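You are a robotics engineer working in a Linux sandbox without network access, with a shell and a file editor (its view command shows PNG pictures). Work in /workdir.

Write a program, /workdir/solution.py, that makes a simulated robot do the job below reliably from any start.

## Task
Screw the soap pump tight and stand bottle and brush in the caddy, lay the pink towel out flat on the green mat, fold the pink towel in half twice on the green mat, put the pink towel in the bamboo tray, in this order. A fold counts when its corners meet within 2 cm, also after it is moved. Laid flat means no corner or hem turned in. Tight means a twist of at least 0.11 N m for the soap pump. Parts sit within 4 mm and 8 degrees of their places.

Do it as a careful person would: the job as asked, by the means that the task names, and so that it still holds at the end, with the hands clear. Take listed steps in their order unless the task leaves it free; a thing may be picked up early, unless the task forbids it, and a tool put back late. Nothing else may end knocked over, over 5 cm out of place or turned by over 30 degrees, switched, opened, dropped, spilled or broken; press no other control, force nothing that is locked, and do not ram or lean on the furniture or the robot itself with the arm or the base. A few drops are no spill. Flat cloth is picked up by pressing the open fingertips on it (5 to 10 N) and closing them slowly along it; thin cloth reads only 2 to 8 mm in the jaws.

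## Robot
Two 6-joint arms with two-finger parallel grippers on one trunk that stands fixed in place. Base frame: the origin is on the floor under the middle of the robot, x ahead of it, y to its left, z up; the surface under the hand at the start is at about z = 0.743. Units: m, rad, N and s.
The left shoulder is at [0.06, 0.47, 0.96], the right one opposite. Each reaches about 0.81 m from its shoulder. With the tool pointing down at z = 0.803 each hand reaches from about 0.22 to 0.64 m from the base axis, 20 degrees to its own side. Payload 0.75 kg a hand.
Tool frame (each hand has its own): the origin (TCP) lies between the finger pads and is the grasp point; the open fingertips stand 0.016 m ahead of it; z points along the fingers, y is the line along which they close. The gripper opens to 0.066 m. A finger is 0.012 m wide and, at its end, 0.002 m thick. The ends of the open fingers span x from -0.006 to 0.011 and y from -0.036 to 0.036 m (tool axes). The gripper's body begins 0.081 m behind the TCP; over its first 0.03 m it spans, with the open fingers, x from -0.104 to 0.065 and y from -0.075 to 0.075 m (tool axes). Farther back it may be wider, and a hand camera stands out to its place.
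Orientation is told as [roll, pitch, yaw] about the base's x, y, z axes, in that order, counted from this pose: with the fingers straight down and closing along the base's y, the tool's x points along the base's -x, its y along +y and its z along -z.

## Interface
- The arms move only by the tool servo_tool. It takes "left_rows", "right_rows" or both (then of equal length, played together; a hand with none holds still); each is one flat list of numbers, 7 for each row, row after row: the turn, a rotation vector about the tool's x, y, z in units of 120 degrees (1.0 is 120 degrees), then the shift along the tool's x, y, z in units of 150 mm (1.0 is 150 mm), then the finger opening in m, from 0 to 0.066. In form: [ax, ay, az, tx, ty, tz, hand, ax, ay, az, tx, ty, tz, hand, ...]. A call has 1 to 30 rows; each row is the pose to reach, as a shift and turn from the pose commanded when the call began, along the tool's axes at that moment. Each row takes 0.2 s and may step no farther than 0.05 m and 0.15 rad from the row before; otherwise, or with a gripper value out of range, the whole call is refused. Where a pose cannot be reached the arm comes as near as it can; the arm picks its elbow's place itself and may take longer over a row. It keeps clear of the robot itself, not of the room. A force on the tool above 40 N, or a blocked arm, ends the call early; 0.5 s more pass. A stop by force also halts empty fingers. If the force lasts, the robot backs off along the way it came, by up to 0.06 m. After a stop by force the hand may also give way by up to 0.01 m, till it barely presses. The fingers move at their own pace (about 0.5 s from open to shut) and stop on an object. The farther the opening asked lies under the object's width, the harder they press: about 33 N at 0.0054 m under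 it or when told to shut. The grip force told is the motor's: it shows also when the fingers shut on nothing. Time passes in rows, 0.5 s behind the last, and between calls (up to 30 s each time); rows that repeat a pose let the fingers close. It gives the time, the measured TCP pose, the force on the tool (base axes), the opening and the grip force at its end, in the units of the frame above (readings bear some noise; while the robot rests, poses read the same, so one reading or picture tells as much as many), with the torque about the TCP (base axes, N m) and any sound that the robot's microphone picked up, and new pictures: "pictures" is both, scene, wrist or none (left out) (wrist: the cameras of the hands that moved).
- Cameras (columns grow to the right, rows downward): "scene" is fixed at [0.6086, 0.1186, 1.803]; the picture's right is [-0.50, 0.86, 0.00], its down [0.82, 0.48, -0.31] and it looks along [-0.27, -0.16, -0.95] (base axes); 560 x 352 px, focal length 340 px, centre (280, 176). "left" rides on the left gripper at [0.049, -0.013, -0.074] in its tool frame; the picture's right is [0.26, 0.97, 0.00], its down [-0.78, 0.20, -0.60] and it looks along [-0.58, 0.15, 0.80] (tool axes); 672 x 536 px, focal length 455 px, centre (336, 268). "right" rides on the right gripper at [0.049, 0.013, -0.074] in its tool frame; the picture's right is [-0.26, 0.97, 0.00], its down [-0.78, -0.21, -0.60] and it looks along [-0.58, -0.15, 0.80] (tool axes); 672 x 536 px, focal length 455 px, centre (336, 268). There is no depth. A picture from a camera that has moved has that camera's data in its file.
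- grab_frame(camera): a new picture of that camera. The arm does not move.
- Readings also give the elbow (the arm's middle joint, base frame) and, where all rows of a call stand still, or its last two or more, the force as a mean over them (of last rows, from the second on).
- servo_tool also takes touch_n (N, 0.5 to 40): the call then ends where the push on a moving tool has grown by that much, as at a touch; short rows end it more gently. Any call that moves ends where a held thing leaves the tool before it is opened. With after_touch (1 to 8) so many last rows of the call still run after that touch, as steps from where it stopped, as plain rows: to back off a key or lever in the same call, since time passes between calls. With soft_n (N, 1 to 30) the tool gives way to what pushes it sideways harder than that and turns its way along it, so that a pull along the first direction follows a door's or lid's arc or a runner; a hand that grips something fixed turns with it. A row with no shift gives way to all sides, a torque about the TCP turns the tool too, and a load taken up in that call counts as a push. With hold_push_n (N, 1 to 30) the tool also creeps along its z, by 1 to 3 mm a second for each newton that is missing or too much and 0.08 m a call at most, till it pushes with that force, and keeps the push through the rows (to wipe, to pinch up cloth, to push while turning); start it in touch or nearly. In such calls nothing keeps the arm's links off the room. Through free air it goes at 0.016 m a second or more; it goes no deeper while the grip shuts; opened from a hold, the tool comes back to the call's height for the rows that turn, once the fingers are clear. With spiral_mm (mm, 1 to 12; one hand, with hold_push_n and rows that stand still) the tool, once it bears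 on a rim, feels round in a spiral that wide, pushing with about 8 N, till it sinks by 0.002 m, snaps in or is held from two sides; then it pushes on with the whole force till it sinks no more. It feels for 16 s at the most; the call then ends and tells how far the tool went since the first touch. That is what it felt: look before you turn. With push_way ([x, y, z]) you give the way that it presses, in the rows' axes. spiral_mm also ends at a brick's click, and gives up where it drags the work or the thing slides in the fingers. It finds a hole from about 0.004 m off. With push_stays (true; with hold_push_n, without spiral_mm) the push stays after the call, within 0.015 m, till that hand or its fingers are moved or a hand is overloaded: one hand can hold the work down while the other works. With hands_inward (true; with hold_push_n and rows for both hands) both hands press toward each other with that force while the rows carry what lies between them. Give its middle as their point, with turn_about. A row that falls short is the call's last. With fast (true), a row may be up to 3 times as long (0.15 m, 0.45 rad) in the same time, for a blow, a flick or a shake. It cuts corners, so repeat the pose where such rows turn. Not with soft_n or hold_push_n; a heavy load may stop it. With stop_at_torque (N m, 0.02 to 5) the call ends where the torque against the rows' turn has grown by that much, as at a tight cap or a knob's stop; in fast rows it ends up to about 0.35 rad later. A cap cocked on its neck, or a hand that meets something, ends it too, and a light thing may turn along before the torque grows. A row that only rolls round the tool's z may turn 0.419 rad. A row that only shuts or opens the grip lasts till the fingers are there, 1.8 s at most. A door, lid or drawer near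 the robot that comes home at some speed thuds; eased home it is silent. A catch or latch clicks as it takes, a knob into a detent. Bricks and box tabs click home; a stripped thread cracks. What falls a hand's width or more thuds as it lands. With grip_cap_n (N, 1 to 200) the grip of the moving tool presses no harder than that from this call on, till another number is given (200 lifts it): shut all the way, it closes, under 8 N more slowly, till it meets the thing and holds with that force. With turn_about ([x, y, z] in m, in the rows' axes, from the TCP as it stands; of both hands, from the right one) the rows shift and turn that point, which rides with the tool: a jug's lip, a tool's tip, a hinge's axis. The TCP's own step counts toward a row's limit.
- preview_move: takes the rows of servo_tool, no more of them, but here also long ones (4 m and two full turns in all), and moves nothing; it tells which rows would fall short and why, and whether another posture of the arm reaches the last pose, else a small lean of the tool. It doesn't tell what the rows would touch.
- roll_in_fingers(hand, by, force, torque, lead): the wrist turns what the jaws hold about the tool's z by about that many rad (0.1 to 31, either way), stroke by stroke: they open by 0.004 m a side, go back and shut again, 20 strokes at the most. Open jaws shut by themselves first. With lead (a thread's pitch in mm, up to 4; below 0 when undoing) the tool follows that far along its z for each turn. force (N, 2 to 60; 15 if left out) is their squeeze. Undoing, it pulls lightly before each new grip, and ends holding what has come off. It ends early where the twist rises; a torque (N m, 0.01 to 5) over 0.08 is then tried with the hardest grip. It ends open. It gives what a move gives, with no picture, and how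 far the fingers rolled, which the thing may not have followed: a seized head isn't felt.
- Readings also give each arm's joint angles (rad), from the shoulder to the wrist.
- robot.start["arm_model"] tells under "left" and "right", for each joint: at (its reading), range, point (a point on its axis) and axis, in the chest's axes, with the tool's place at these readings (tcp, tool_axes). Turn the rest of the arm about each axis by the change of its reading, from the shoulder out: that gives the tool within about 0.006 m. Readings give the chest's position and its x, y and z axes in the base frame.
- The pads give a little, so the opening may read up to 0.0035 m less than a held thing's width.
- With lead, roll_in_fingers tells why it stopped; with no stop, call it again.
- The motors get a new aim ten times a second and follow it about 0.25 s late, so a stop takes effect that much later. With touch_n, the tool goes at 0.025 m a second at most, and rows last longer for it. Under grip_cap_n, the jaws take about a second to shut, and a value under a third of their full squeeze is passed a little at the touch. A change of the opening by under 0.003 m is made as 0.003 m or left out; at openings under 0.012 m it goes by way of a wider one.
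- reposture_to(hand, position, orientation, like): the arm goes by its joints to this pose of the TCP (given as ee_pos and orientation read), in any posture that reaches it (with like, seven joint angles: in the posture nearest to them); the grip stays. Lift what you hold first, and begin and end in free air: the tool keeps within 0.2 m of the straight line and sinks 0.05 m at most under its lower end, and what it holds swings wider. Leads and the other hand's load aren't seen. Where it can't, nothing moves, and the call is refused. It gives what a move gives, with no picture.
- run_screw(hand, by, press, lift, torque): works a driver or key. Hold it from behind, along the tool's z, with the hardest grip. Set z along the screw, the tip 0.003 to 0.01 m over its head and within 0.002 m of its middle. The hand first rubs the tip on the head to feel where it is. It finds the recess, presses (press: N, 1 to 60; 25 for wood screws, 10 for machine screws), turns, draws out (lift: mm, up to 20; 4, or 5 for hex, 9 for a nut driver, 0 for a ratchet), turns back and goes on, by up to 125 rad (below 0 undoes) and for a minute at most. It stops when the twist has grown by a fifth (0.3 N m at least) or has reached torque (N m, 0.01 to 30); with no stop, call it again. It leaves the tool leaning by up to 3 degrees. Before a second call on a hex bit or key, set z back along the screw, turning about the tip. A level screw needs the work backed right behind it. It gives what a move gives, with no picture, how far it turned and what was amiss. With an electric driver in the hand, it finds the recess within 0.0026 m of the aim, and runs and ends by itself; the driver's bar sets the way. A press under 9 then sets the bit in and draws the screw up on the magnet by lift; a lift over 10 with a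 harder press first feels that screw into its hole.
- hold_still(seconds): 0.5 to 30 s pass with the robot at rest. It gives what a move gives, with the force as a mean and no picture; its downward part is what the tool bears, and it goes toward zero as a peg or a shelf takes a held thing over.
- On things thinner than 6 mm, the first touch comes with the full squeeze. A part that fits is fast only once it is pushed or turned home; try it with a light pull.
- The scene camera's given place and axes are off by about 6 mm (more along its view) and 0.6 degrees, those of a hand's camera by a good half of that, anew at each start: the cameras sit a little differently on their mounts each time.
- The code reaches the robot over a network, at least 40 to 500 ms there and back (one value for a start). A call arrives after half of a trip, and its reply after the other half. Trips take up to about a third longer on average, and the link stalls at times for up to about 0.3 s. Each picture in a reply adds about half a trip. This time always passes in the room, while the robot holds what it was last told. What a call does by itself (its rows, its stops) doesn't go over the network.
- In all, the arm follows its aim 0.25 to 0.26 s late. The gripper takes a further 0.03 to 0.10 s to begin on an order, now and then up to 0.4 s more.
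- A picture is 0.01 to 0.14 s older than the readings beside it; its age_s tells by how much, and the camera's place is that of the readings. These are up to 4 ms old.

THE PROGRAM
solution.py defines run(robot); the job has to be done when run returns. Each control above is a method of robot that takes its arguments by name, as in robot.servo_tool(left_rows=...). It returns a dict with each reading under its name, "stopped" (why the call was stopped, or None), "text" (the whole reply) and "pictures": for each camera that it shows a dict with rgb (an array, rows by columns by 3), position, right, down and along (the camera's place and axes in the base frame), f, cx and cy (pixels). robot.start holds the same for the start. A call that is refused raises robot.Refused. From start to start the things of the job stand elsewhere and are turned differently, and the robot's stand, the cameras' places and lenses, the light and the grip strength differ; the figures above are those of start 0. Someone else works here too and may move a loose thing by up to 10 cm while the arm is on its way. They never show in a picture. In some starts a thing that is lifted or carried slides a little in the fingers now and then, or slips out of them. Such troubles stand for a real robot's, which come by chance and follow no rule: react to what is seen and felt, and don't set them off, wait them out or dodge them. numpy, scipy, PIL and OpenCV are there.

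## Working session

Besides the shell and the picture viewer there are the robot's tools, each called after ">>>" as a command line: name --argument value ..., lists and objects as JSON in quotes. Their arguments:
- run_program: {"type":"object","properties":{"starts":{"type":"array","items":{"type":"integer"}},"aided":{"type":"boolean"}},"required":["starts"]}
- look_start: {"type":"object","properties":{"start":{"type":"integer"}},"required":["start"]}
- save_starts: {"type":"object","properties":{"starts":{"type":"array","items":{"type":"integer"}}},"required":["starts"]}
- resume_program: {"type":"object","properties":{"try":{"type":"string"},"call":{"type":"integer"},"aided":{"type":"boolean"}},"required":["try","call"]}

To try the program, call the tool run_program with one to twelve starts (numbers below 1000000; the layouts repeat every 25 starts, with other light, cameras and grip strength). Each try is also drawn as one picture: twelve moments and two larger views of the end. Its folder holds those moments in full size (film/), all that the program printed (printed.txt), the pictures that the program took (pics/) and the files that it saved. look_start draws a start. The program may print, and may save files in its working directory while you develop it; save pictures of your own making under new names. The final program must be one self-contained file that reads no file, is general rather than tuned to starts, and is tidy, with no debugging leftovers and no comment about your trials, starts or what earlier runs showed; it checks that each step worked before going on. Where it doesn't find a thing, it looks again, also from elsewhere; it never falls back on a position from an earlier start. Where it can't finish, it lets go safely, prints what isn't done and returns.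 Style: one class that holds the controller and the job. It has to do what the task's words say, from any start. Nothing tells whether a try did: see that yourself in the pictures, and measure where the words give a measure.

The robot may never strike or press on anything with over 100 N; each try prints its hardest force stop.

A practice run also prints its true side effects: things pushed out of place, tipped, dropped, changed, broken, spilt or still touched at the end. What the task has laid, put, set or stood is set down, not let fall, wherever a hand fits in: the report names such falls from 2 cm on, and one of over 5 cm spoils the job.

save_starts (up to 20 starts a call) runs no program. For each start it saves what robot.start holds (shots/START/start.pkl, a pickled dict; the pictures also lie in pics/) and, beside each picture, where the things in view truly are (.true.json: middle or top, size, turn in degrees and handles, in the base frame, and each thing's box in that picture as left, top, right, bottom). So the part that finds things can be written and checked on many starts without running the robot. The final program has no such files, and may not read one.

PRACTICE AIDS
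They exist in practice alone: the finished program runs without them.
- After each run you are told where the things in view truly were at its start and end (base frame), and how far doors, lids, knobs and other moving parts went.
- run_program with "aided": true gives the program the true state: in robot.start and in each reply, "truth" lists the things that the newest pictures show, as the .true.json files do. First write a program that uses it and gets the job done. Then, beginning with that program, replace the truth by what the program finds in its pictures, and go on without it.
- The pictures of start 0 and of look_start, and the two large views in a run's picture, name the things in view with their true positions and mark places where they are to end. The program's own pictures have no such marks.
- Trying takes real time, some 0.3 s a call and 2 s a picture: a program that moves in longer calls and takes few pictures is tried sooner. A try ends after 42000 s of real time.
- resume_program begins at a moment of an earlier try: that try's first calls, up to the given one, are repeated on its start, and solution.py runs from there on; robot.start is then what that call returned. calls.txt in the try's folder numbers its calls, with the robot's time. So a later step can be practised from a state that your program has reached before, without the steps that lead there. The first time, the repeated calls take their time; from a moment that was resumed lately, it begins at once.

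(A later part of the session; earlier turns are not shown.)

```bash
cd /workdir/runs; for s in 100 101 102 103 104 105 106 107 108; do echo == $s $(grep "length\|width\|flap\|heap\|sheet\|FLAT\|RETRY\|STOP" 020_start$s/log.txt | sed -E 's/^\[ *([0-9]+)\.[0-9]\] /\1:/; s/length (.{5}).*/L\1/; s/width /w/; s/flap ([lr]).*/flap\1/; s/heap ([0-9]).*/heap\1/; s/sheet.*area ([0-9.]+).*/A\1/' | sed -E 's/^[0-9]+:w/w/' | tr '\n' ' '); done; grep -h "press" 020_start10[03]/log.txt | head -50 | cut -c1-150
```

```text
== 100 10:A0.214 14:heap0 w[8.3] 36:L0.401 w[7.6] 69:L0.469 w[4.7] 98:L0.511 w[4.2] 138:flapr w[4.5] 167:A0.861 w[6.0, 5.3] 201:A0.955 201:FLAT 0.93 w[6.5, 3.9] 234:A0.530 263:A0.530 w[10.6] 299:A0.286 w[8.0] 350:A0.290 358:A0.292 362:heap0 w[8.3] 382:L0.371 w[8.0] 415:L0.449 w[5.0] 449:L0.482
== 101 7:A0.210 11:heap0 w[5.0] 34:L0.489 w[7.9] 68:flapl w[7.2] 92:A0.672 95:heap0 97:heap1 w[4.0] 116:L0.401 w[4.0] 141:L0.476 w[4.3] 164:L0.452 w[5.0] 192:L0.471 w[4.3] 218:L0.340 w[4.7] 245:L0.497 w[4.7] 279:flapr w[4.3] 303:A0.832 w[4.0, 4.3] 330:A0.892 w[2.5, 4.0] 360:A0.880 w[4.0, 4.0] 389:A0.996 389:FLAT 0.97 w[4.0, 4.3] 411:A0.520 w[2.5]
== 102 7:A0.216 11:heap0 w[7.8] 36:L0.426 w[8.3] 65:L0.409 w[4.2] 90:L0.437 w[4.2] 113:L0.435 w[7.4] 140:L0.332 w[7.5] 166:L0.448 w[4.0] 190:L0.504 w[6.4] 223:flapl w[4.2] 249:A0.885 w[3.8, 7.5] 278:A0.934 278:FLAT 0.91 w[5.1, 6.2] 302:A0.509 w[3.7] 342:A0.287 w[5.1] 383:A0.327 389:A0.330 393:heap0 w[6.2] 419:L0.463
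== 103 9:A0.213 13:heap0 w[6.1] 37:L0.491 w[4.4] 70:flapl w[4.7] 98:A0.761 w[8.4, 5.1] 129:A0.912 w[4.6, 2.9] 162:A0.975 162:FLAT 0.97 w[4.6, 3.6] 195:A0.435 222:A0.442 w[8.6] 255:A0.232 w[7.2] 297:A0.258 303:A0.260 306:heap0 w[10.6] 326:L0.359 w[5.9] 361:L0.483 w[4.2] 398:flapr w[4.2] 425:A0.447 429:heap0 w[5.9] 448:L0.435
== 104 10:A0.189 14:heap0 w[7.0] 39:L0.405 w[3.8] 74:L0.473 w[4.4] 103:L0.473 w[2.9] 132:L0.480 w[3.7] 169:flapl w[3.4] 201:A0.440 207:heap0 w[8.2] 231:L0.341 w[6.2] 266:L0.429 w[4.2] 295:L0.456 w[9.6] 324:L0.424 w[9.8] 353:L0.344
== 105 9:A0.201 13:heap0 w[8.7] 33:L0.417 w[8.1] 59:L0.404 w[7.6] 87:L0.394 w[7.2] 113:L0.381 w[8.1] 145:L0.390 w[6.1] 172:L0.436 w[8.1] 198:L0.393 w[8.1] 223:RETRY the towel's corners were not found 243:A0.336 248:heap0 w[5.3] 267:RETRY the towel slipped from the fingers 280:A0.190 284:heap0 w[7.9] 311:L0.381 w[5.8] 343:L0.492 w[6.7]
== 106 8:A0.219 11:heap0 w[5.9] 35:L0.440 w[7.3] 62:L0.418 w[4.2] 86:L0.479 w[4.2] 112:L0.471 w[4.2] 138:L0.393 w[4.0] 166:L0.489 w[4.4] 197:flapl w[6.8] 222:A0.884 w[6.2, 3.7] 251:A0.844 w[2.6, 2.6] 281:A0.904 w[4.6, 4.0] 311:A0.985 311:FLAT 0.97 w[3.7, 3.7] 335:A0.509 358:A0.507 w[5.1] 387:A0.279 w[5.3] 426:A0.296 432:A0.298 435:heap0 w[8.1] 454:L0.267
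== 107 8:A0.196 12:heap0 w[7.3] 36:L0.409 w[3.4] 63:L0.483 w[3.9] 93:flapr w[4.4] 119:A0.946 w[3.4, 3.4] 151:A0.958 w[3.6, 4.2] 181:A1.022 181:FLAT 1.0 w[3.4, 3.6] 208:A0.517 w[7.8] 251:A0.265 w[6.5] 290:A0.318 297:A0.320 300:heap0 w[4.2] 323:L0.226 w[10.1] 343:RETRY the towel could not be moved 357:A0.267 364:heap0 365:heap1 w[9.1] 386:L0.307 w[7.8] 414:L0.396 w[5.7] 438:L0.540 w[4.2]
== 108 34:A0.198 38:heap0 w[6.8] 63:L0.451 w[8.3] 89:L0.406 w[3.6] 115:L0.445 w[7.2] 146:L0.410 w[0.0] w[6.7] 182:L0.344 w[8.3] 214:L0.391 w[4.3] 240:L0.449 w[6.1] 261:RETRY the towel's corners were not found 280:A0.401 w[6.7, 4.0] 308:A0.789 w[5.2, 8.3] 337:A0.987 w[3.8, 3.4] 374:A0.966 w[3.2, 4.5] 406:A1.006 406:FLAT 0.99 w[4.5, 4.7] 430:A0.516 w[8.5]
[ 20.6] press [-3.5] rise [-6.5] [[0.1, 0.5, 3.0]] F [5]
[ 21.7] press [-0.5] rise [-10.] [[1.1, 0.7, 6.0]] F [8]
[ 51.0] press [2.1] rise [-6.] [[2.8, -4.5, 8.2]] F [4]
[ 81.8] press [-1.5] rise [-4.8] [[0.2, 0.2, 3.3]] F [8]
[112.0] press [0.1] rise [-5.4] [[0.9, -1.4, 5.5]] F [8]
[143.4] press [2.6] rise [-3.5] [[-0.6, -0.3, 6.0]] F [16]
[178.0] press [1.9 0.8] rise [-4.1 -5. ] [[-2.3, -0.1, 6.0], [0.1, 0.5, 5.8]] F [13, 10]
[211.0] press [2.  0.7] rise [-5.4 -4.9] [[-2.1, 0.5, 7.4], [0.3, 0.3, 5.6]] F [12, 11]
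[249.7] press [-3. -3.] rise [-2.5 -2.5] [[-0.4, 0.6, -0.5], [-1.3, 1.0, -0.5]] F [1, 0]
[250.8] press [-2.8 -3.3] rise [-5.5 -5.5] [[-0.3, 0.6, -0.3], [-1.3, 0.9, -0.8]] F [0, 1]
[252.0] press [-1.4 -1.9] rise [-8.3 -8.8] [[-0.0, 0.7, 1.1], [-1.3, 1.1, 0.6]] F [4, 8]
[273.0] press [2.1] rise [-2.5] [[0.4, -0.9, 4.6]] F [18]
[319.3] press [2.5] rise [-3.1] [[-1.6, 1.8, 5.7]] F [21]
[367.8] press [1.1] rise [-2.5] [[2.0, 0.9, 3.6]] F [23]
[396.8] press [-1.] rise [-5.1] [[-0.9, -1.2, 4.2]] F [8]
[428.1] press [-0.3] rise [-4.] [[1.0, 3.2, 3.6]] F [4]
[ 18.1] press [-1.3] rise [-6.5] [[-1.9, 1.7, 5.2]] F [7]
[ 49.8] press [-1.4] rise [-5.7] [[1.0, -2.2, 4.3]] F [3]
[ 75.6] press [4.9] rise [-6.2] [[6.3, -6.5, 11.1]] F [4]
[107.1] press [0.6 0.5] rise [-5.3 -3.3] [[0.5, -0.9, 5.9], [0.2, 1.3, 3.8]] F [9, 13]
[138.6] press [-0.2  0.9] rise [-2.7 -2.5] [[-2.3, 1.4, 2.5], [-0.7, 1.3, 3.4]] F [16, 18]
[173.4] press [2.2 0.7] rise [-5.7 -5.8] [[-0.3, -0.4, 7.9], [1.5, -1.8, 6.4]] F [7, 12]
[209.9] press [-4.4 -2. ] rise [-3.5 -2.5] [[-1.7, 1.4, -0.9], [0.7, 0.2, 0.5]] F [2, -1]
[210.9] press [-4.2 -2.7] rise [-7.9 -4.5] [[-1.1, 1.1, -0.7], [0.6, 0.1, -0.2]] F [2, 0]
[211.9] press [-2.3 -2.7] rise [-12.1  -7.2] [[-0.8, 0.5, 1.2], [0.4, 0.0, -0.2]] F [6, 0]
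[231.7] press [0.4] rise [-3.1] [[-2.6, 1.2, 3.5]] F [17]
[274.3] press [2.6] rise [-3.6] [[1.9, 1.2, 6.2]] F [15]
[311.6] press [1.5] rise [-2.5] [[0.1, -2.8, 4.0]] F [16]
[339.3] press [-2.3] rise [-6.4] [[-0.3, -0.9, 4.1]] F [5]
[340.3] press [-0.2] rise [-8.8] [[1.4, -3.6, 6.2]] F [5]
[372.3] press [-1.7] rise [-4.6] [[0.0, 2.0, 2.9]] F [2]
[373.3] press [-0.3] rise [-6.3] [[0.7, 2.7, 4.4]] F [5]
[403.0] press [2.1] rise [-3.5] [[0.5, -1.9, 5.5]] F [19]
[435.5] press [1.6] rise [-6.5] [[2.7, 3.5, 8.1]] F [2]
```

```bash
cd /workdir; ls; ls dev dev/src dev/exp; wc -l dev/src/*
```

```text
__pycache__
dev
pics
runs
shots
solution.py
start0
dev:
__pycache__
base.py
build.sh
cal
cal_poses.pkl
calib.py
cs
design.py
devbase.py
ed.py
exp
fing.py
gen_cal.py
kin.py
lib.py
m1.png
m2.png
mock.py
mont.py
old_towel.py
pk.py
src
t1.py
t2.py
t3.py
t4.py
t5.py

dev/exp:
cal.py
pin.py
pm1.py
pm2.py
pm3.py
tw1.py
tw2.py
tw3.py
tw4.py
tw5.py

dev/src:
a_head.py
b_things.py
c_cloth.py
j_motion.py
m_things.py
p_towel.py
  300 dev/src/a_head.py
  232 dev/src/b_things.py
  124 dev/src/c_cloth.py
  330 dev/src/j_motion.py
  445 dev/src/m_things.py
  424 dev/src/p_towel.py
 1855 total
```

```bash
cd /workdir/dev; cat src/a_head.py src/b_things.py
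```

```text
"""Screws the pump on the soap bottle, fills the caddy, then spreads, folds and stows the towel."""
from types import SimpleNamespace

import cv2
import numpy as np
from scipy.ndimage import binary_fill_holes, gaussian_filter1d, map_coordinates
from scipy.optimize import least_squares
from scipy.spatial.transform import Rotation

HANDS = ("left", "right")
SIDE = {"left": 1.0, "right": -1.0}
UP = np.array([0.0, 0.0, 1.0])
DOWNWARD = np.diag([-1.0, 1.0, -1.0])
OPEN = 0.066
TIP = 0.0165                # fingertips ahead of the TCP
PAD_X = 0.0025              # middle of the pads along the tool's x
TABLE_Z, MAT_Z = 0.740, 0.743
MAT_HALF = np.array([0.185, 0.26])
TOWEL = np.array([0.297, 0.435])
LAYER = 0.006               # thickness of the towel
FINGERTIP = np.array([0.0035, 0.0, TIP])
PRESS = 0.005               # aiming this far under a surface presses it with about 7 N
SAFE_Z = 0.94               # above everything on the table
PLATFORM_X, PLATFORM_Z = 0.175, 0.84
CELL = 0.002                # of the map of the table
GRID = np.stack(np.meshgrid(np.arange(0.17, 0.87, CELL), np.arange(-0.64, 0.46, CELL), 0.0, indexing="ij"), -1)[:, :, 0]

# Straight edges of a finger as the hand's camera sees them (tool axes, y counted from the pad).
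FINGER_EDGES = np.array([[[-1.25, 0.0, 16.5], [-21.7, 5.67, -40.0]],
                         [[-1.25, 0.0, 16.5], [2.8, 0.0, 16.7]],
                         [[8.42, 2.24, 16.9], [16.0, 17.8, -20.0]]]) / 1000
# Joint angles from which a hand's camera sees several edges of the mat.
SURVEY_POSTURES = np.array([[1.0, -0.3, 2.3, 0.0, 0.5, 2.0], [0.3, 0.6, 0.8, 0.9, 1.6, 1.5],
                            [1.1, -0.3, 2.3, -0.8, 1.0, 0.0], [0.0, 0.5, 1.4, 0.6, 1.9, -1.1],
                            [0.1, -0.7, 2.5, 0.5, 0.7, -2.6]])
PARK_POSTURE = np.array([-0.5, -0.45, 1.95, 0.0, 1.55, 0.0])
# Spots on the mat that suit the arms' reach: for the bottle, and for the pump lying and standing.
BOTTLE_SPOT, LYING_SPOT, STANDING_SPOT = np.array([[0.31, 0.03, MAT_Z], [0.33, 0.195, MAT_Z], [0.45, 0.11, MAT_Z]])


class Failure(Exception):
    """A step of the job could not be done."""


# ---------------------------------------------------------------- geometry

def turn(vector):
    return cv2.Rodrigues(np.asarray(vector, float))[0]


def turn_of(matrix):
    return Rotation.from_matrix(matrix).as_rotvec()


def turn_between(first, second):
    axis = np.cross(first, second)
    return unit(axis) * np.arctan2(norm(axis), first @ second)


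def resampled(rows, count):
    """So many rows in even steps along these, without the first."""
    times = np.linspace(0, len(rows) - 1, count + 1)[1:]
    return np.array([np.interp(times, np.arange(len(rows)), column) for column in rows.T]).T


def about_z(angle):
    c, s = np.cos(angle), np.sin(angle)
    return np.array([[c, -s, 0], [s, c, 0], [0, 0, 1]])


def about_y(angle):
    c, s = np.cos(angle), np.sin(angle)
    return np.array([[c, 0, s], [0, 1, 0], [-s, 0, c]])


def norm(vector):
    return np.linalg.norm(vector, axis=-1)


def unit(vector):
    return vector / (norm(vector)[..., None] + 1e-12)


def wrap(angle, period=2 * np.pi):
    return (angle + period / 2) % period - period / 2


def heading(vector):
    return np.arctan2(vector[1], vector[0])


def level(angle):
    return np.array([np.cos(angle), np.sin(angle), 0.0])


def at_height(point, z):
    return np.array([point[0], point[1], z])


def tool_axes(yaw, lean=0.0, toward=None):
    """Fingers down and turned by yaw, then swung by lean toward a heading (default: the yaw)."""
    toward = yaw if toward is None else toward
    return turn(lean * level(toward - np.pi / 2)) @ about_z(yaw) @ DOWNWARD


def arm_links(model, chest):
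    """Link lengths and joint senses of an arm, from the robot's own description."""
    points, axes, angles = np.array(model["point"]), np.array(model["axis"]), np.array(model["at"])
    upper, fore, hand = points[3] - points[1], points[5] - points[3], model["tcp"] - points[5]
    sense = np.sign([axes[0, 2], 1, 1, axes[4] @ fore, 1, axes[6] @ hand])
    bend = np.arctan2(upper @ level(angles[0] * sense[0]), upper[2]) - angles[1]
    return SimpleNamespace(shoulder=points[1] + chest, upper=norm(upper), bend=bend, fore=norm(fore),
                           hand=norm(hand), sense=sense, limits=np.delete(model["range"], 2, 0))


def arm_points(links, joints):
    """Elbow, wrist, TCP and tool axes at these joint angles."""
    a = joints * links.sense
    waist = about_z(a[0])
    elbow = links.shoulder + links.upper * (waist @ about_y(a[1] + links.bend))[:, 2]
    forearm = waist @ about_y(a[1] + a[2])
    wrist = elbow + links.fore * forearm[:, 2]
    axes = forearm @ about_z(a[3]) @ about_y(a[4]) @ about_z(a[5])
    return elbow, wrist, wrist + links.hand * axes[:, 2], axes


def forward(links, joints):
    return arm_points(links, joints)[2:]


def inverse(links, position, axes, near, margin=0.0):
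    """The joint angles nearest to `near` that give this pose; None where there are none."""
    reach = position - links.hand * axes[:, 2] - links.shoulder
    radius, span = np.hypot(reach[0], reach[1]), norm(reach)
    cosine = (links.upper ** 2 + span ** 2 - links.fore ** 2) / (2 * links.upper * span)
    if abs(cosine) > 1:
        return None
    upper = np.arctan2(radius, reach[2]) - np.arccos(cosine)
    fore = np.arctan2(radius - links.upper * np.sin(upper), reach[2] - links.upper * np.cos(upper))
    rest = (about_z(heading(reach)) @ about_y(fore)).T @ axes
    options = []
    for flip in (1, -1):
        roll = np.arctan2(flip * rest[1, 2], flip * rest[0, 2])
        pitch = flip * np.arccos(np.clip(rest[2, 2], -1, 1))
        spin = heading(((about_z(roll) @ about_y(pitch)).T @ rest)[:, 0])
        joints = links.sense * [heading(reach), upper - links.bend, fore - upper + links.bend, roll, pitch, spin]
        if np.all(joints > links.limits[:, 0] + margin) and np.all(joints < links.limits[:, 1] - margin):
            options.append(joints)
    return min(options, key=lambda joints: norm(joints - near), default=None)


def sag_and_friction(links, joints):
    """How far each soft joint hangs from its command, and half the width of its friction band."""
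    elbow, wrist, tcp, _ = arm_points(links, joints)
    out = level(joints[0] * links.sense[0])
    r_elbow, r_wrist, r_tcp = ((point - links.shoulder) @ out for point in (elbow, wrist, tcp))
    on_shoulder = 7.6 * r_elbow + 7.6 * r_wrist + 3.9 * r_tcp
    on_elbow = 7.6 * (r_wrist - r_elbow) + 3.9 * (r_tcp - r_elbow)
    sag = np.array([0, 3.4 * on_shoulder, 1.5 * on_elbow, 0, 0, 0])
    band = np.array([3, 3 + 2.2 * abs(on_shoulder), 5 + 2 * abs(on_elbow), 4, 6, 4])
    return sag / 1000, band / 1000


# ---------------------------------------------------------------- pictures

def project(view, points):
    local = (points - view.position) @ view.axes
    return local[..., :2] / np.maximum(local[..., 2:], 1e-3) * view.f + view.centre


def rays(view, pixels):
    flat = (np.asarray(pixels, float) - view.centre) / view.f
    return np.concatenate([flat, np.ones(flat.shape[:-1] + (1,))], -1) @ view.axes.T


def on_plane(view, pixels, z):
    ray = rays(view, pixels)
    return view.position + ray * ((z - view.position[2]) / np.minimum(ray[..., 2:], -1e-3))


def shifted(view, change):
    """The view with its camera moved and turned by a small change (base axes)."""
    return SimpleNamespace(**{**vars(view), "position": view.position + change[:3],
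                              "axes": turn(change[3:6]) @ view.axes})


def sample(image, pixels):
    where = [pixels[..., 1], pixels[..., 0]]
    if image.ndim == 2:
        return map_coordinates(image, where, order=1, mode="nearest")
    return np.stack([map_coordinates(plane, where, order=1, mode="nearest") for plane in np.moveaxis(image, 2, 0)], -1)


def within(image, pixels, border=2):
    return np.all((pixels >= border) & (pixels <= np.array(image.shape[1::-1]) - 1 - border), axis=-1)


def colours(rgb, white=1.0, blur=0.8):
    """Brightness, redness and blueness (both as logarithms against green) of a picture."""
    image = (cv2.GaussianBlur(rgb.astype(np.float32), (0, 0), blur) + 2) / np.float32(white)
    return image[..., 1], np.log(image[..., 0] / image[..., 1]), np.log(image[..., 2] / image[..., 1])


def opened(mask, size):
    return cv2.morphologyEx(mask.astype(np.uint8), cv2.MORPH_OPEN, np.ones((size, size), np.uint8))


def blobs(mask, least):
    """The connected parts of a mask with at least so many pixels, the largest first."""
    count, labels, stats, _ = cv2.connectedComponentsWithStats(mask.astype(np.uint8))
    order = sorted(range(1, count), key=lambda k: -stats[k, cv2.CC_STAT_AREA])
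    return [labels == k for k in order if stats[k, cv2.CC_STAT_AREA] >= least]


def outline(mask):
    contours = cv2.findContours(mask.astype(np.uint8), cv2.RETR_EXTERNAL, cv2.CHAIN_APPROX_NONE)[0]
    return max(contours, key=len)[:, 0].astype(float)


def peak_places(profiles):
    """For each row, where its highest value lies, to a fraction of a sample."""
    best = np.clip(np.argmax(profiles, 1), 1, profiles.shape[1] - 2)
    before, top, after = (profiles[np.arange(len(best)), best + k] for k in (-1, 0, 1))
    return best + np.clip(0.5 * (before - after) / np.minimum(before - 2 * top + after, -1e-9), -1, 1)


def green_mask(rgb):
    bright, red, blue = colours(rgb, blur=1.0)
    return opened((red + blue < -0.28) & (red < -0.08) & (red > -0.55) & (blue < -0.04) & (bright > 28), 5)


def mat_border(rgb, reach):
    """Pixels on the border between the green mat and the table, and the table's colour there."""
    image = cv2.GaussianBlur(rgb.astype(np.float32), (0, 0), 1.0) + 2
    steps = np.linspace(-reach, reach, 21)
    pixels, table = [np.zeros((0, 2))], [np.zeros((0, 3))]
    for part in blobs(green_mask(rgb), 1500):
        border = gaussian_filter1d(outline(part), 3, axis=0, mode="wrap")
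        normal = unit(np.roll(border, -3, 0) - np.roll(border, 3, 0))[::5, ::-1] * [-1, 1]
        lines = border[::5, None] + normal[:, None] * steps[:, None]
        seen = sample(image, lines)
        inner, outer = seen[:, :3, 0].mean(1), seen[:, -4:].mean(1)
        good = within(rgb, lines).all(1) & (outer[:, 0] > 1.6 * inner) & (outer.max(1) < 1.3 * outer.min(1))
        place = (peak_places(np.gradient(seen[..., 0], axis=1)) - 10) * reach / 10
        pixels.append((border[::5] + normal * place[:, None])[good])
        table.append(outer[good])
    return np.vstack(pixels), np.vstack(table)


def mat_corners(mat):
    flat = np.array([[-1, -1], [1, -1], [1, 1], [-1, 1]]) * MAT_HALF @ about_z(mat[2])[:2, :2].T + mat[:2]
    return np.c_[flat, np.full(4, MAT_Z)]


def border_misfit(view, pixels, mat):
    """Distance in pixels from each border pixel to the nearest edge of the mat."""
    corners = mat_corners(mat) - view.position
    planes = np.cross(corners, np.roll(corners, -1, 0))
    misfit = rays(view, pixels) @ (planes / norm((planes @ view.axes)[:, :2])[:, None]).T * view.f
    return misfit[np.arange(len(misfit)), np.argmin(np.abs(misfit), 1)]


def finger_edges(opening):
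    edges = FINGER_EDGES + [0, opening / 2, 0]
    return np.vstack([edges, edges * [1, -1, 1]])


def fit_mount(camera, image):
    """Corrects a hand camera's place in the tool frame from the open fingers' outline in a picture."""
    edges, change = finger_edges(OPEN), np.zeros(6)
    which = np.repeat(np.arange(6), [40, 8, 40] * 2)
    along = np.concatenate([np.linspace(0.1, 1, 40), np.linspace(0.3, 1.6, 8), np.linspace(0.1, 1, 40)] * 2)
    points = edges[which, 0] + (edges[which, 1] - edges[which, 0]) * along[:, None]
    inside = np.array([[0.004, sign * (OPEN / 2 + 0.003), -0.005] for sign in np.repeat([1, -1], 3)])

    def lines(view):
        ends = project(view, edges)
        normal = unit(ends[:, 1] - ends[:, 0])[:, ::-1] * [-1, 1]
        return ends[:, 0], normal * np.sign(np.sum((ends[:, 0] - project(view, inside)) * normal, 1))[:, None]

    for reach in (50, 20, 6, 3):
        view = shifted(camera, change)
        steps = np.arange(-reach, reach + 0.1, 0.5)
        start, normal = project(view, points), lines(view)[1][which]
        across = start[:, None] + normal[:, None] * steps[:, None]
        seen = sample(image, across)
        rise = np.gradient(np.log(seen + 10) if reach > 6 else seen, axis=1)
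        good = within(image, start, 8) & (seen[:, -1] > 1.3 * seen.min(1))
        found = start + normal * (peak_places(rise) * 0.5 - reach)[:, None]

        def misfit(x):
            origin, outward = lines(shifted(camera, x))
            distance = np.sum((found - origin[which]) * outward[which], 1)
            return np.r_[distance[good], x / ([0.006] * 3 + [0.008] * 3)]

        change = least_squares(misfit, change, loss="soft_l1" if reach > 6 else "cauchy",
                               f_scale=max(reach / 20, 0.5), x_scale=0.002).x
    return shifted(camera, change)


# ---------------------------------------------------------------- the small things in pictures

def lathed(*rings, middle=(0.0, 0.0)):
    """Points of a convex round body, from rings of (radius, height) in millimetres."""
    around = np.array([level(angle) for angle in np.linspace(0, 2 * np.pi, 24, endpoint=False)])
    return np.vstack([radius * around + [*middle, height] for radius, height in rings]) / 1000


def rounded_box(half_x, half_y, radius, bottom, top, x=0.0):
    return np.vstack([lathed((radius, bottom), (radius, top), middle=(x + i * (half_x - radius), k * (half_y - radius)))
                      for i in (-1, 1) for k in (-1, 1)])


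def black(bright, red, blue):
    neutral = (np.abs(red) < 0.14) & (np.abs(red + blue - 0.04) < 0.2)
    return [neutral & (bright < limit) for limit in (0.3, 0.4, 0.5, 0.62, 0.76, 0.92)]


def slate(bright, red, blue):
    neutral = (np.abs(red) < 0.16) & (np.abs(red + blue - 0.06) < 0.18)
    return [neutral & (bright * np.exp(4 * (red - blue)) < limit) for limit in (0.36, 0.45, 0.55, 0.66, 0.78, 0.92)]


def amber(bright, red, blue):
    return [(red - blue > 2 * limit) & (red > limit) & (blue < -0.03) & (bright < 0.9) for limit in (0.13, 0.2, 0.28)]


def wooden(bright, red, blue):
    return [(red - blue > limit) & (red > 0.08) & (red < 0.34) & (red + blue < 0) & (bright > 0.45) for limit in (0.3, 0.42)]


def resting(height, tilt, roll, count, period=2 * np.pi):
    """The poses in which a thing can rest on the table, turned in so many steps."""
    return [(height * UP, about_z(period * k / count) @ about_y(tilt) @ about_z(roll)) for k in range(count)]


def shape_of(name, parts, masks, contrast, poses, columns, width=0.0, bulk=(), holes=(), cover=()):
    """A thing as convex parts, with how its colour stands out and the poses in which it rests.

    Columns (middle, radius) enclose it; bulk is more of it in other colours; cover may hide the parts."""
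    return SimpleNamespace(name=name, parts=parts, masks=masks, contrast=contrast, poses=poses, columns=columns,
                           width=width, bulk=list(bulk), holes=holes, cover=cover, middle=np.vstack(parts).mean(0))


SHOULDER = lathed((25, 69), (25, 78), (22.8, 85.5), (17.2, 90.5), (12, 94))
BOTTLE = shape_of("soap bottle", [SHOULDER, lathed((10, 90), (10, 108))], amber, [0.8, -1, -0.2], resting(0, 0, 0, 1),
                  [([0, 0, 0.082], 0.026)], 0.049, [lathed((26, 0), (26, 85), (12, 108))])
DISPENSER = shape_of("soap bottle with its pump", [SHOULDER], amber, BOTTLE.contrast, BOTTLE.poses,
                     [([0, 0, 0.112], 0.028)], 0.031, BOTTLE.bulk + [lathed((17, 90), (17, 140))],
                     cover=[lathed((17, 93), (17, 116), (11, 138))])
BRUSH = shape_of("brush", [lathed((18.5, 22), (18.5, 34)), lathed((8, 36), (13.5, 48), (15, 56), (13.4, 62), (7, 66))],
                 wooden, [1, 0, -1], resting(0, 0, 0, 1), [([0, 0, 0.047], 0.02)], 0.029, [lathed((20, 0), (20, 34))])
PUMP = shape_of("soap pump", [lathed((15.7, 0), (15.7, 17), (13.5, 21)), lathed((4.5, 20), (4.5, 36)),
                              lathed((9.7, 33.7), (9.7, 42.8)), rounded_box(13.4, 3, 1, 36.8, 41.8, 13.4)],
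                black, [0, -1, 0], resting(0, 0, 0, 12) + resting(0.0195, 1.79, 1.32, 18) + resting(0.0195, 1.79, -1.32, 18),
                [([0, 0, 0.012], 0.02), ([0.012, 0, 0.035], 0.016)], 0.031)
ROUND_PUMP = shape_of("pump without its nozzle", PUMP.parts[:-1], black, PUMP.contrast, [], [])
CADDY = shape_of("caddy", [rounded_box(68, 34, 12, 0, 34)], slate, [-2.2, 0, 1.2], resting(0, 0, 0, 15, np.pi),
                 [([x, 0, -0.004], 0.04) for x in (-0.036, 0, 0.036)],
                 holes=[lathed((26, 33.5), middle=(30, 0)), lathed((20, 33.5), middle=(-36, 0))])
TRAY = shape_of("tray", [rounded_box(145, 105, 4, 0, 22)], wooden, [1, 0, -1], resting(0, 0, 0, 18, np.pi), [])
SHAPES = {shape.name: shape for shape in (CADDY, BOTTLE, DISPENSER, BRUSH, PUMP, TRAY)}
HOLES = {DISPENSER.name: np.array([0.030, 0, 0.034]), BRUSH.name: np.array([-0.036, 0, 0.034])}
NECK = np.array([0, 0, 0.108])
SCREWED = np.array([0, 0, 0.096])   # the pump's lower rim over the bottle's foot
COLLAR_GRIP = 0.0215        # of the TCP over the pump's lower rim
# How far a fit may stray from a pose (shift and turn): seen from afar, from close by, and in the fingers.
ON_TABLE = np.array([0.008, 0.008, 0.0008, 0.003, 0.003, 0.2])
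CLOSE_BY = np.array([0.008, 0.008, 0.004, 0.003, 0.003, 0.06])
IN_HAND = np.array([0.003, 0.003, 0.003, 0.006, 0.006, 0.06])


def placed(pose, points):
    return pose[0] + points @ pose[1].T


def in_frame(frame, pose):
    return (pose[0] - frame[0]) @ frame[1], frame[1].T @ pose[1]


def compose(frame, pose):
    return placed(frame, pose[0]), frame[1] @ pose[1]


def alike(first, second, distance, angle):
    return norm(first[0] - second[0]) < distance and norm(turn_of(first[1].T @ second[1])) < angle


def gripper_points(opening):
    """Points on the fingers, the body and the camera of a gripper (tool axes)."""
    fingers = [[x, side * (opening / 2 + y), TIP - h] for h in np.arange(0, 0.095, 0.012) for side in (1, -1)
               for x in (-0.003 - 0.37 * h, 0.009 + 0.2 * h) for y in (0, 0.002 + 0.42 * h)]
    body = [[x, y, z] for x in np.linspace(-0.104, 0.065, 8) for y in np.linspace(-0.075, 0.075, 7) for z in (-0.081, -0.13)]
    return np.array(fingers + body + [[x, y, -0.062] for x in (0.04, 0.065) for y in (-0.03, 0, 0.03)])


def hulls(view, parts):
    """For each convex part, the points that make its outline in a picture, and their pixels."""
    for part in parts:
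        pixels = project(view, part).astype(np.float32)
        order = cv2.convexHull(pixels, returnPoints=False)[:, 0]
        yield part[order], pixels[order]


def silhouette(view, parts):
    mask = np.zeros(view.rgb.shape[:2], np.uint8)
    for _, pixels in hulls(view, parts):
        cv2.fillConvexPoly(mask, np.int32(np.clip(pixels, -2000, 2000) * 8), 1, shift=3)
    return mask > 0


def contour(view, parts):
    """Points along the outline of a body, and the outward direction of each in the picture."""
    shapes, points, normals = list(hulls(view, parts)), [], []
    for corners, pixels in shapes:
        corners, pixels = np.vstack([corners, corners[:1]]), np.vstack([pixels, pixels[:1]])
        steps = np.diff(pixels, axis=0)
        marks = np.r_[0, np.cumsum(norm(steps))]
        along = np.arange(0.5, marks[-1], max(2.5, marks[-1] / 120))
        edge = np.searchsorted(marks, along) - 1
        spots = corners[edge] + (corners[edge + 1] - corners[edge]) * ((along - marks[edge]) / norm(steps)[edge])[:, None]
        outward = unit(steps[edge])[:, ::-1] * [1, -1]
        free = [all(cv2.pointPolygonTest(hull, tuple(pixel), False) < 0 for _, hull in shapes)
                for pixel in project(view, spots) + 2 * outward]
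        points.append(spots[free])
        normals.append(outward[free])
    return np.vstack(points), np.vstack(normals)


def fit_outline(view, shape, pose, spread, hidden=False, reach=0.008):
    """Moves a shape's pose until its outline lies on the edges in a picture.

    Returns the pose and the share of the visible outline that met an edge."""
    image = np.log(cv2.GaussianBlur(view.rgb.astype(np.float32), (0, 0), 0.8) + 8) @ np.float32(shape.contrast)
    hidden = (finger_mask(view) | hidden | silhouette(view, [placed(pose, part) for part in shape.cover])).astype(np.float32)
    centre, axes, change = placed(pose, shape.middle), pose[1], np.zeros(6)

    def moved(x):
        turned = turn(x[3:]) @ axes
        return centre + x[:3] - turned @ shape.middle, turned

    for reach in np.maximum(np.array([reach, reach / 2, 0.002, 0.001]) * view.f / norm(centre - view.position), 2):
        groups = [shape.parts] + [[hole] for hole in shape.holes]
        points, normals = map(np.vstack, zip(*(contour(view, [placed(pose, part) for part in group]) for group in groups)))
        pixels, steps = project(view, points), np.arange(-reach - 1, reach + 1.1, 0.5)
        across = pixels[:, None] + normals[:, None] * steps[:, None]
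        fall = -(np.gradient(sample(image, across), axis=1) * (sample(hidden, across) == 0))[:, 1:-1]
        visible = within(image, pixels, 4) & (sample(hidden, pixels) == 0)
        good = visible & (fall.max(1) > 0.015)
        found = pixels + normals * (steps[1] + 0.5 * peak_places(fall))[:, None]
        local = (points - pose[0]) @ pose[1]

        def misfit(x):
            return np.sum((project(view, placed(moved(x), local)) - found) * normals, 1)[good]

        def robust(x):
            values = 3 * misfit(x) / reach
            return np.r_[5 * x / spread, np.sign(values) * reach / 3 * np.sqrt(np.log1p(values ** 2))]

        change = least_squares(robust, change, x_scale=spread, max_nfev=12).x
        pose = moved(change)
    return pose, np.sum(np.abs(misfit(change)) < reach) / max(visible.sum(), 0.3 * len(points))


def ground_height(mat, point):
    return MAT_Z if np.all(np.abs(((point - at_height(mat, 0)) @ about_z(mat[2]))[:2]) < MAT_HALF) else TABLE_Z


def centroid(mask):
    moments = cv2.moments(mask.view(np.uint8), True)
    return np.array([moments["m10"], moments["m01"]]) / max(moments["m00"], 1)


def showing(view, shape, pose):
    """The pixels in which a thing shows its own colour."""
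    parts, cover = (silhouette(view, [placed(pose, part) for part in group]) for group in (shape.parts, shape.cover))
    return parts & ~cover


def match_blob(view, shape, blob, visible, mat):
    """The resting poses that put a thing's silhouette on a blob, each after its overlap with it."""
    middle, pixel, area = shape.middle, centroid(blob), np.count_nonzero(blob)
    options = []
    for origin, axes in shape.poses:
        height = placed((origin, axes), middle)[2]
        height += ground_height(mat, on_plane(view, pixel, TABLE_Z + height))
        spot = on_plane(view, pixel, height)
        drawn = showing(view, shape, (spot - axes @ middle, axes)) & visible
        if not (0.2 < spot[0] < 0.84 and (-0.6 if shape is TRAY else -0.27) < spot[1] < 0.62 and 0.4 < np.count_nonzero(drawn) / area < 2.5):
            break
        pose = on_plane(view, 2 * pixel - centroid(drawn), height) - axes @ middle, axes
        drawn = showing(view, shape, pose) & visible
        options.append((np.count_nonzero(drawn & blob) / np.count_nonzero(drawn | blob), pose))
    return options


def find(view, shape, mat, hidden=False):
    """The pose of a thing that rests on the table in a picture, or None."""
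    visible, options = ~(finger_mask(view) | hidden), []
    bright, red, blue = colours(view.rgb, view.white, 0.7)
    for mask in shape.masks(bright, red, blue):
        for blob in blobs(opened(mask & visible, 3 if view.name == "scene" else 5), 25)[:12]:
            blob = silhouette_of(blob)
            if shape.masks is not amber or np.median(red[blob]) > 0.3:
                options += match_blob(view, shape, blob, visible, mat)
    ranked, options = sorted(options, key=lambda option: -option[0]), []
    for overlap, pose in ranked:
        if overlap > 0.55 and len(options) < 4 and not any(alike(pose, other, 0.004, 0.4) for _, other in options):
            options.append((overlap, pose))
    if shape is CADDY:
        options += [(overlap, (pose[0], pose[1] @ about_z(np.pi))) for overlap, pose in options]
    fits = [(overlap, *fit_outline(view, shape, pose, ON_TABLE, hidden)) for overlap, pose in options]
    _, pose, quality = max(fits, key=lambda fit: fit[0] + 2 * fit[2], default=(0, None, 0))
    return pose if quality > 0.6 else None


def silhouette_of(blob):
    return cv2.fillPoly(np.zeros(blob.shape, np.uint8), [np.int32(outline(blob))], 1) > 0


def facing_nozzle(view, foot):
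    """The axes of an upright pump, from where the colour of its head reaches out beyond its round parts."""
    foot = fit_outline(view, ROUND_PUMP, (foot, np.eye(3)), CLOSE_BY / 2, reach=0.004)[0][0]
    bright, red, blue = colours(view.rgb, view.white)
    image = np.dstack([np.log(bright), 4 * red, 4 * blue])
    difference = image - np.median(sample(image, project(view, foot + lathed((5, 42.8)))), 0)
    body = silhouette(view, [foot + part * [1.13, 1.13, 1] for part in ROUND_PUMP.parts + [lathed((15.7, -4), (15.7, 0))]])
    likeness = np.clip(0.6 - norm(np.maximum(difference, [0, -9, -9])), -0.1, 0.3) * ~(finger_mask(view) | body)
    frames = [about_z(angle) for angle in np.radians(np.arange(0, 360, 8))]
    scores = [likeness[silhouette(view, [placed((foot, axes), PUMP.parts[-1])])].sum() for axes in frames]
    return frames[np.argmax(gaussian_filter1d(scores, 1.0, mode="wrap"))]
```

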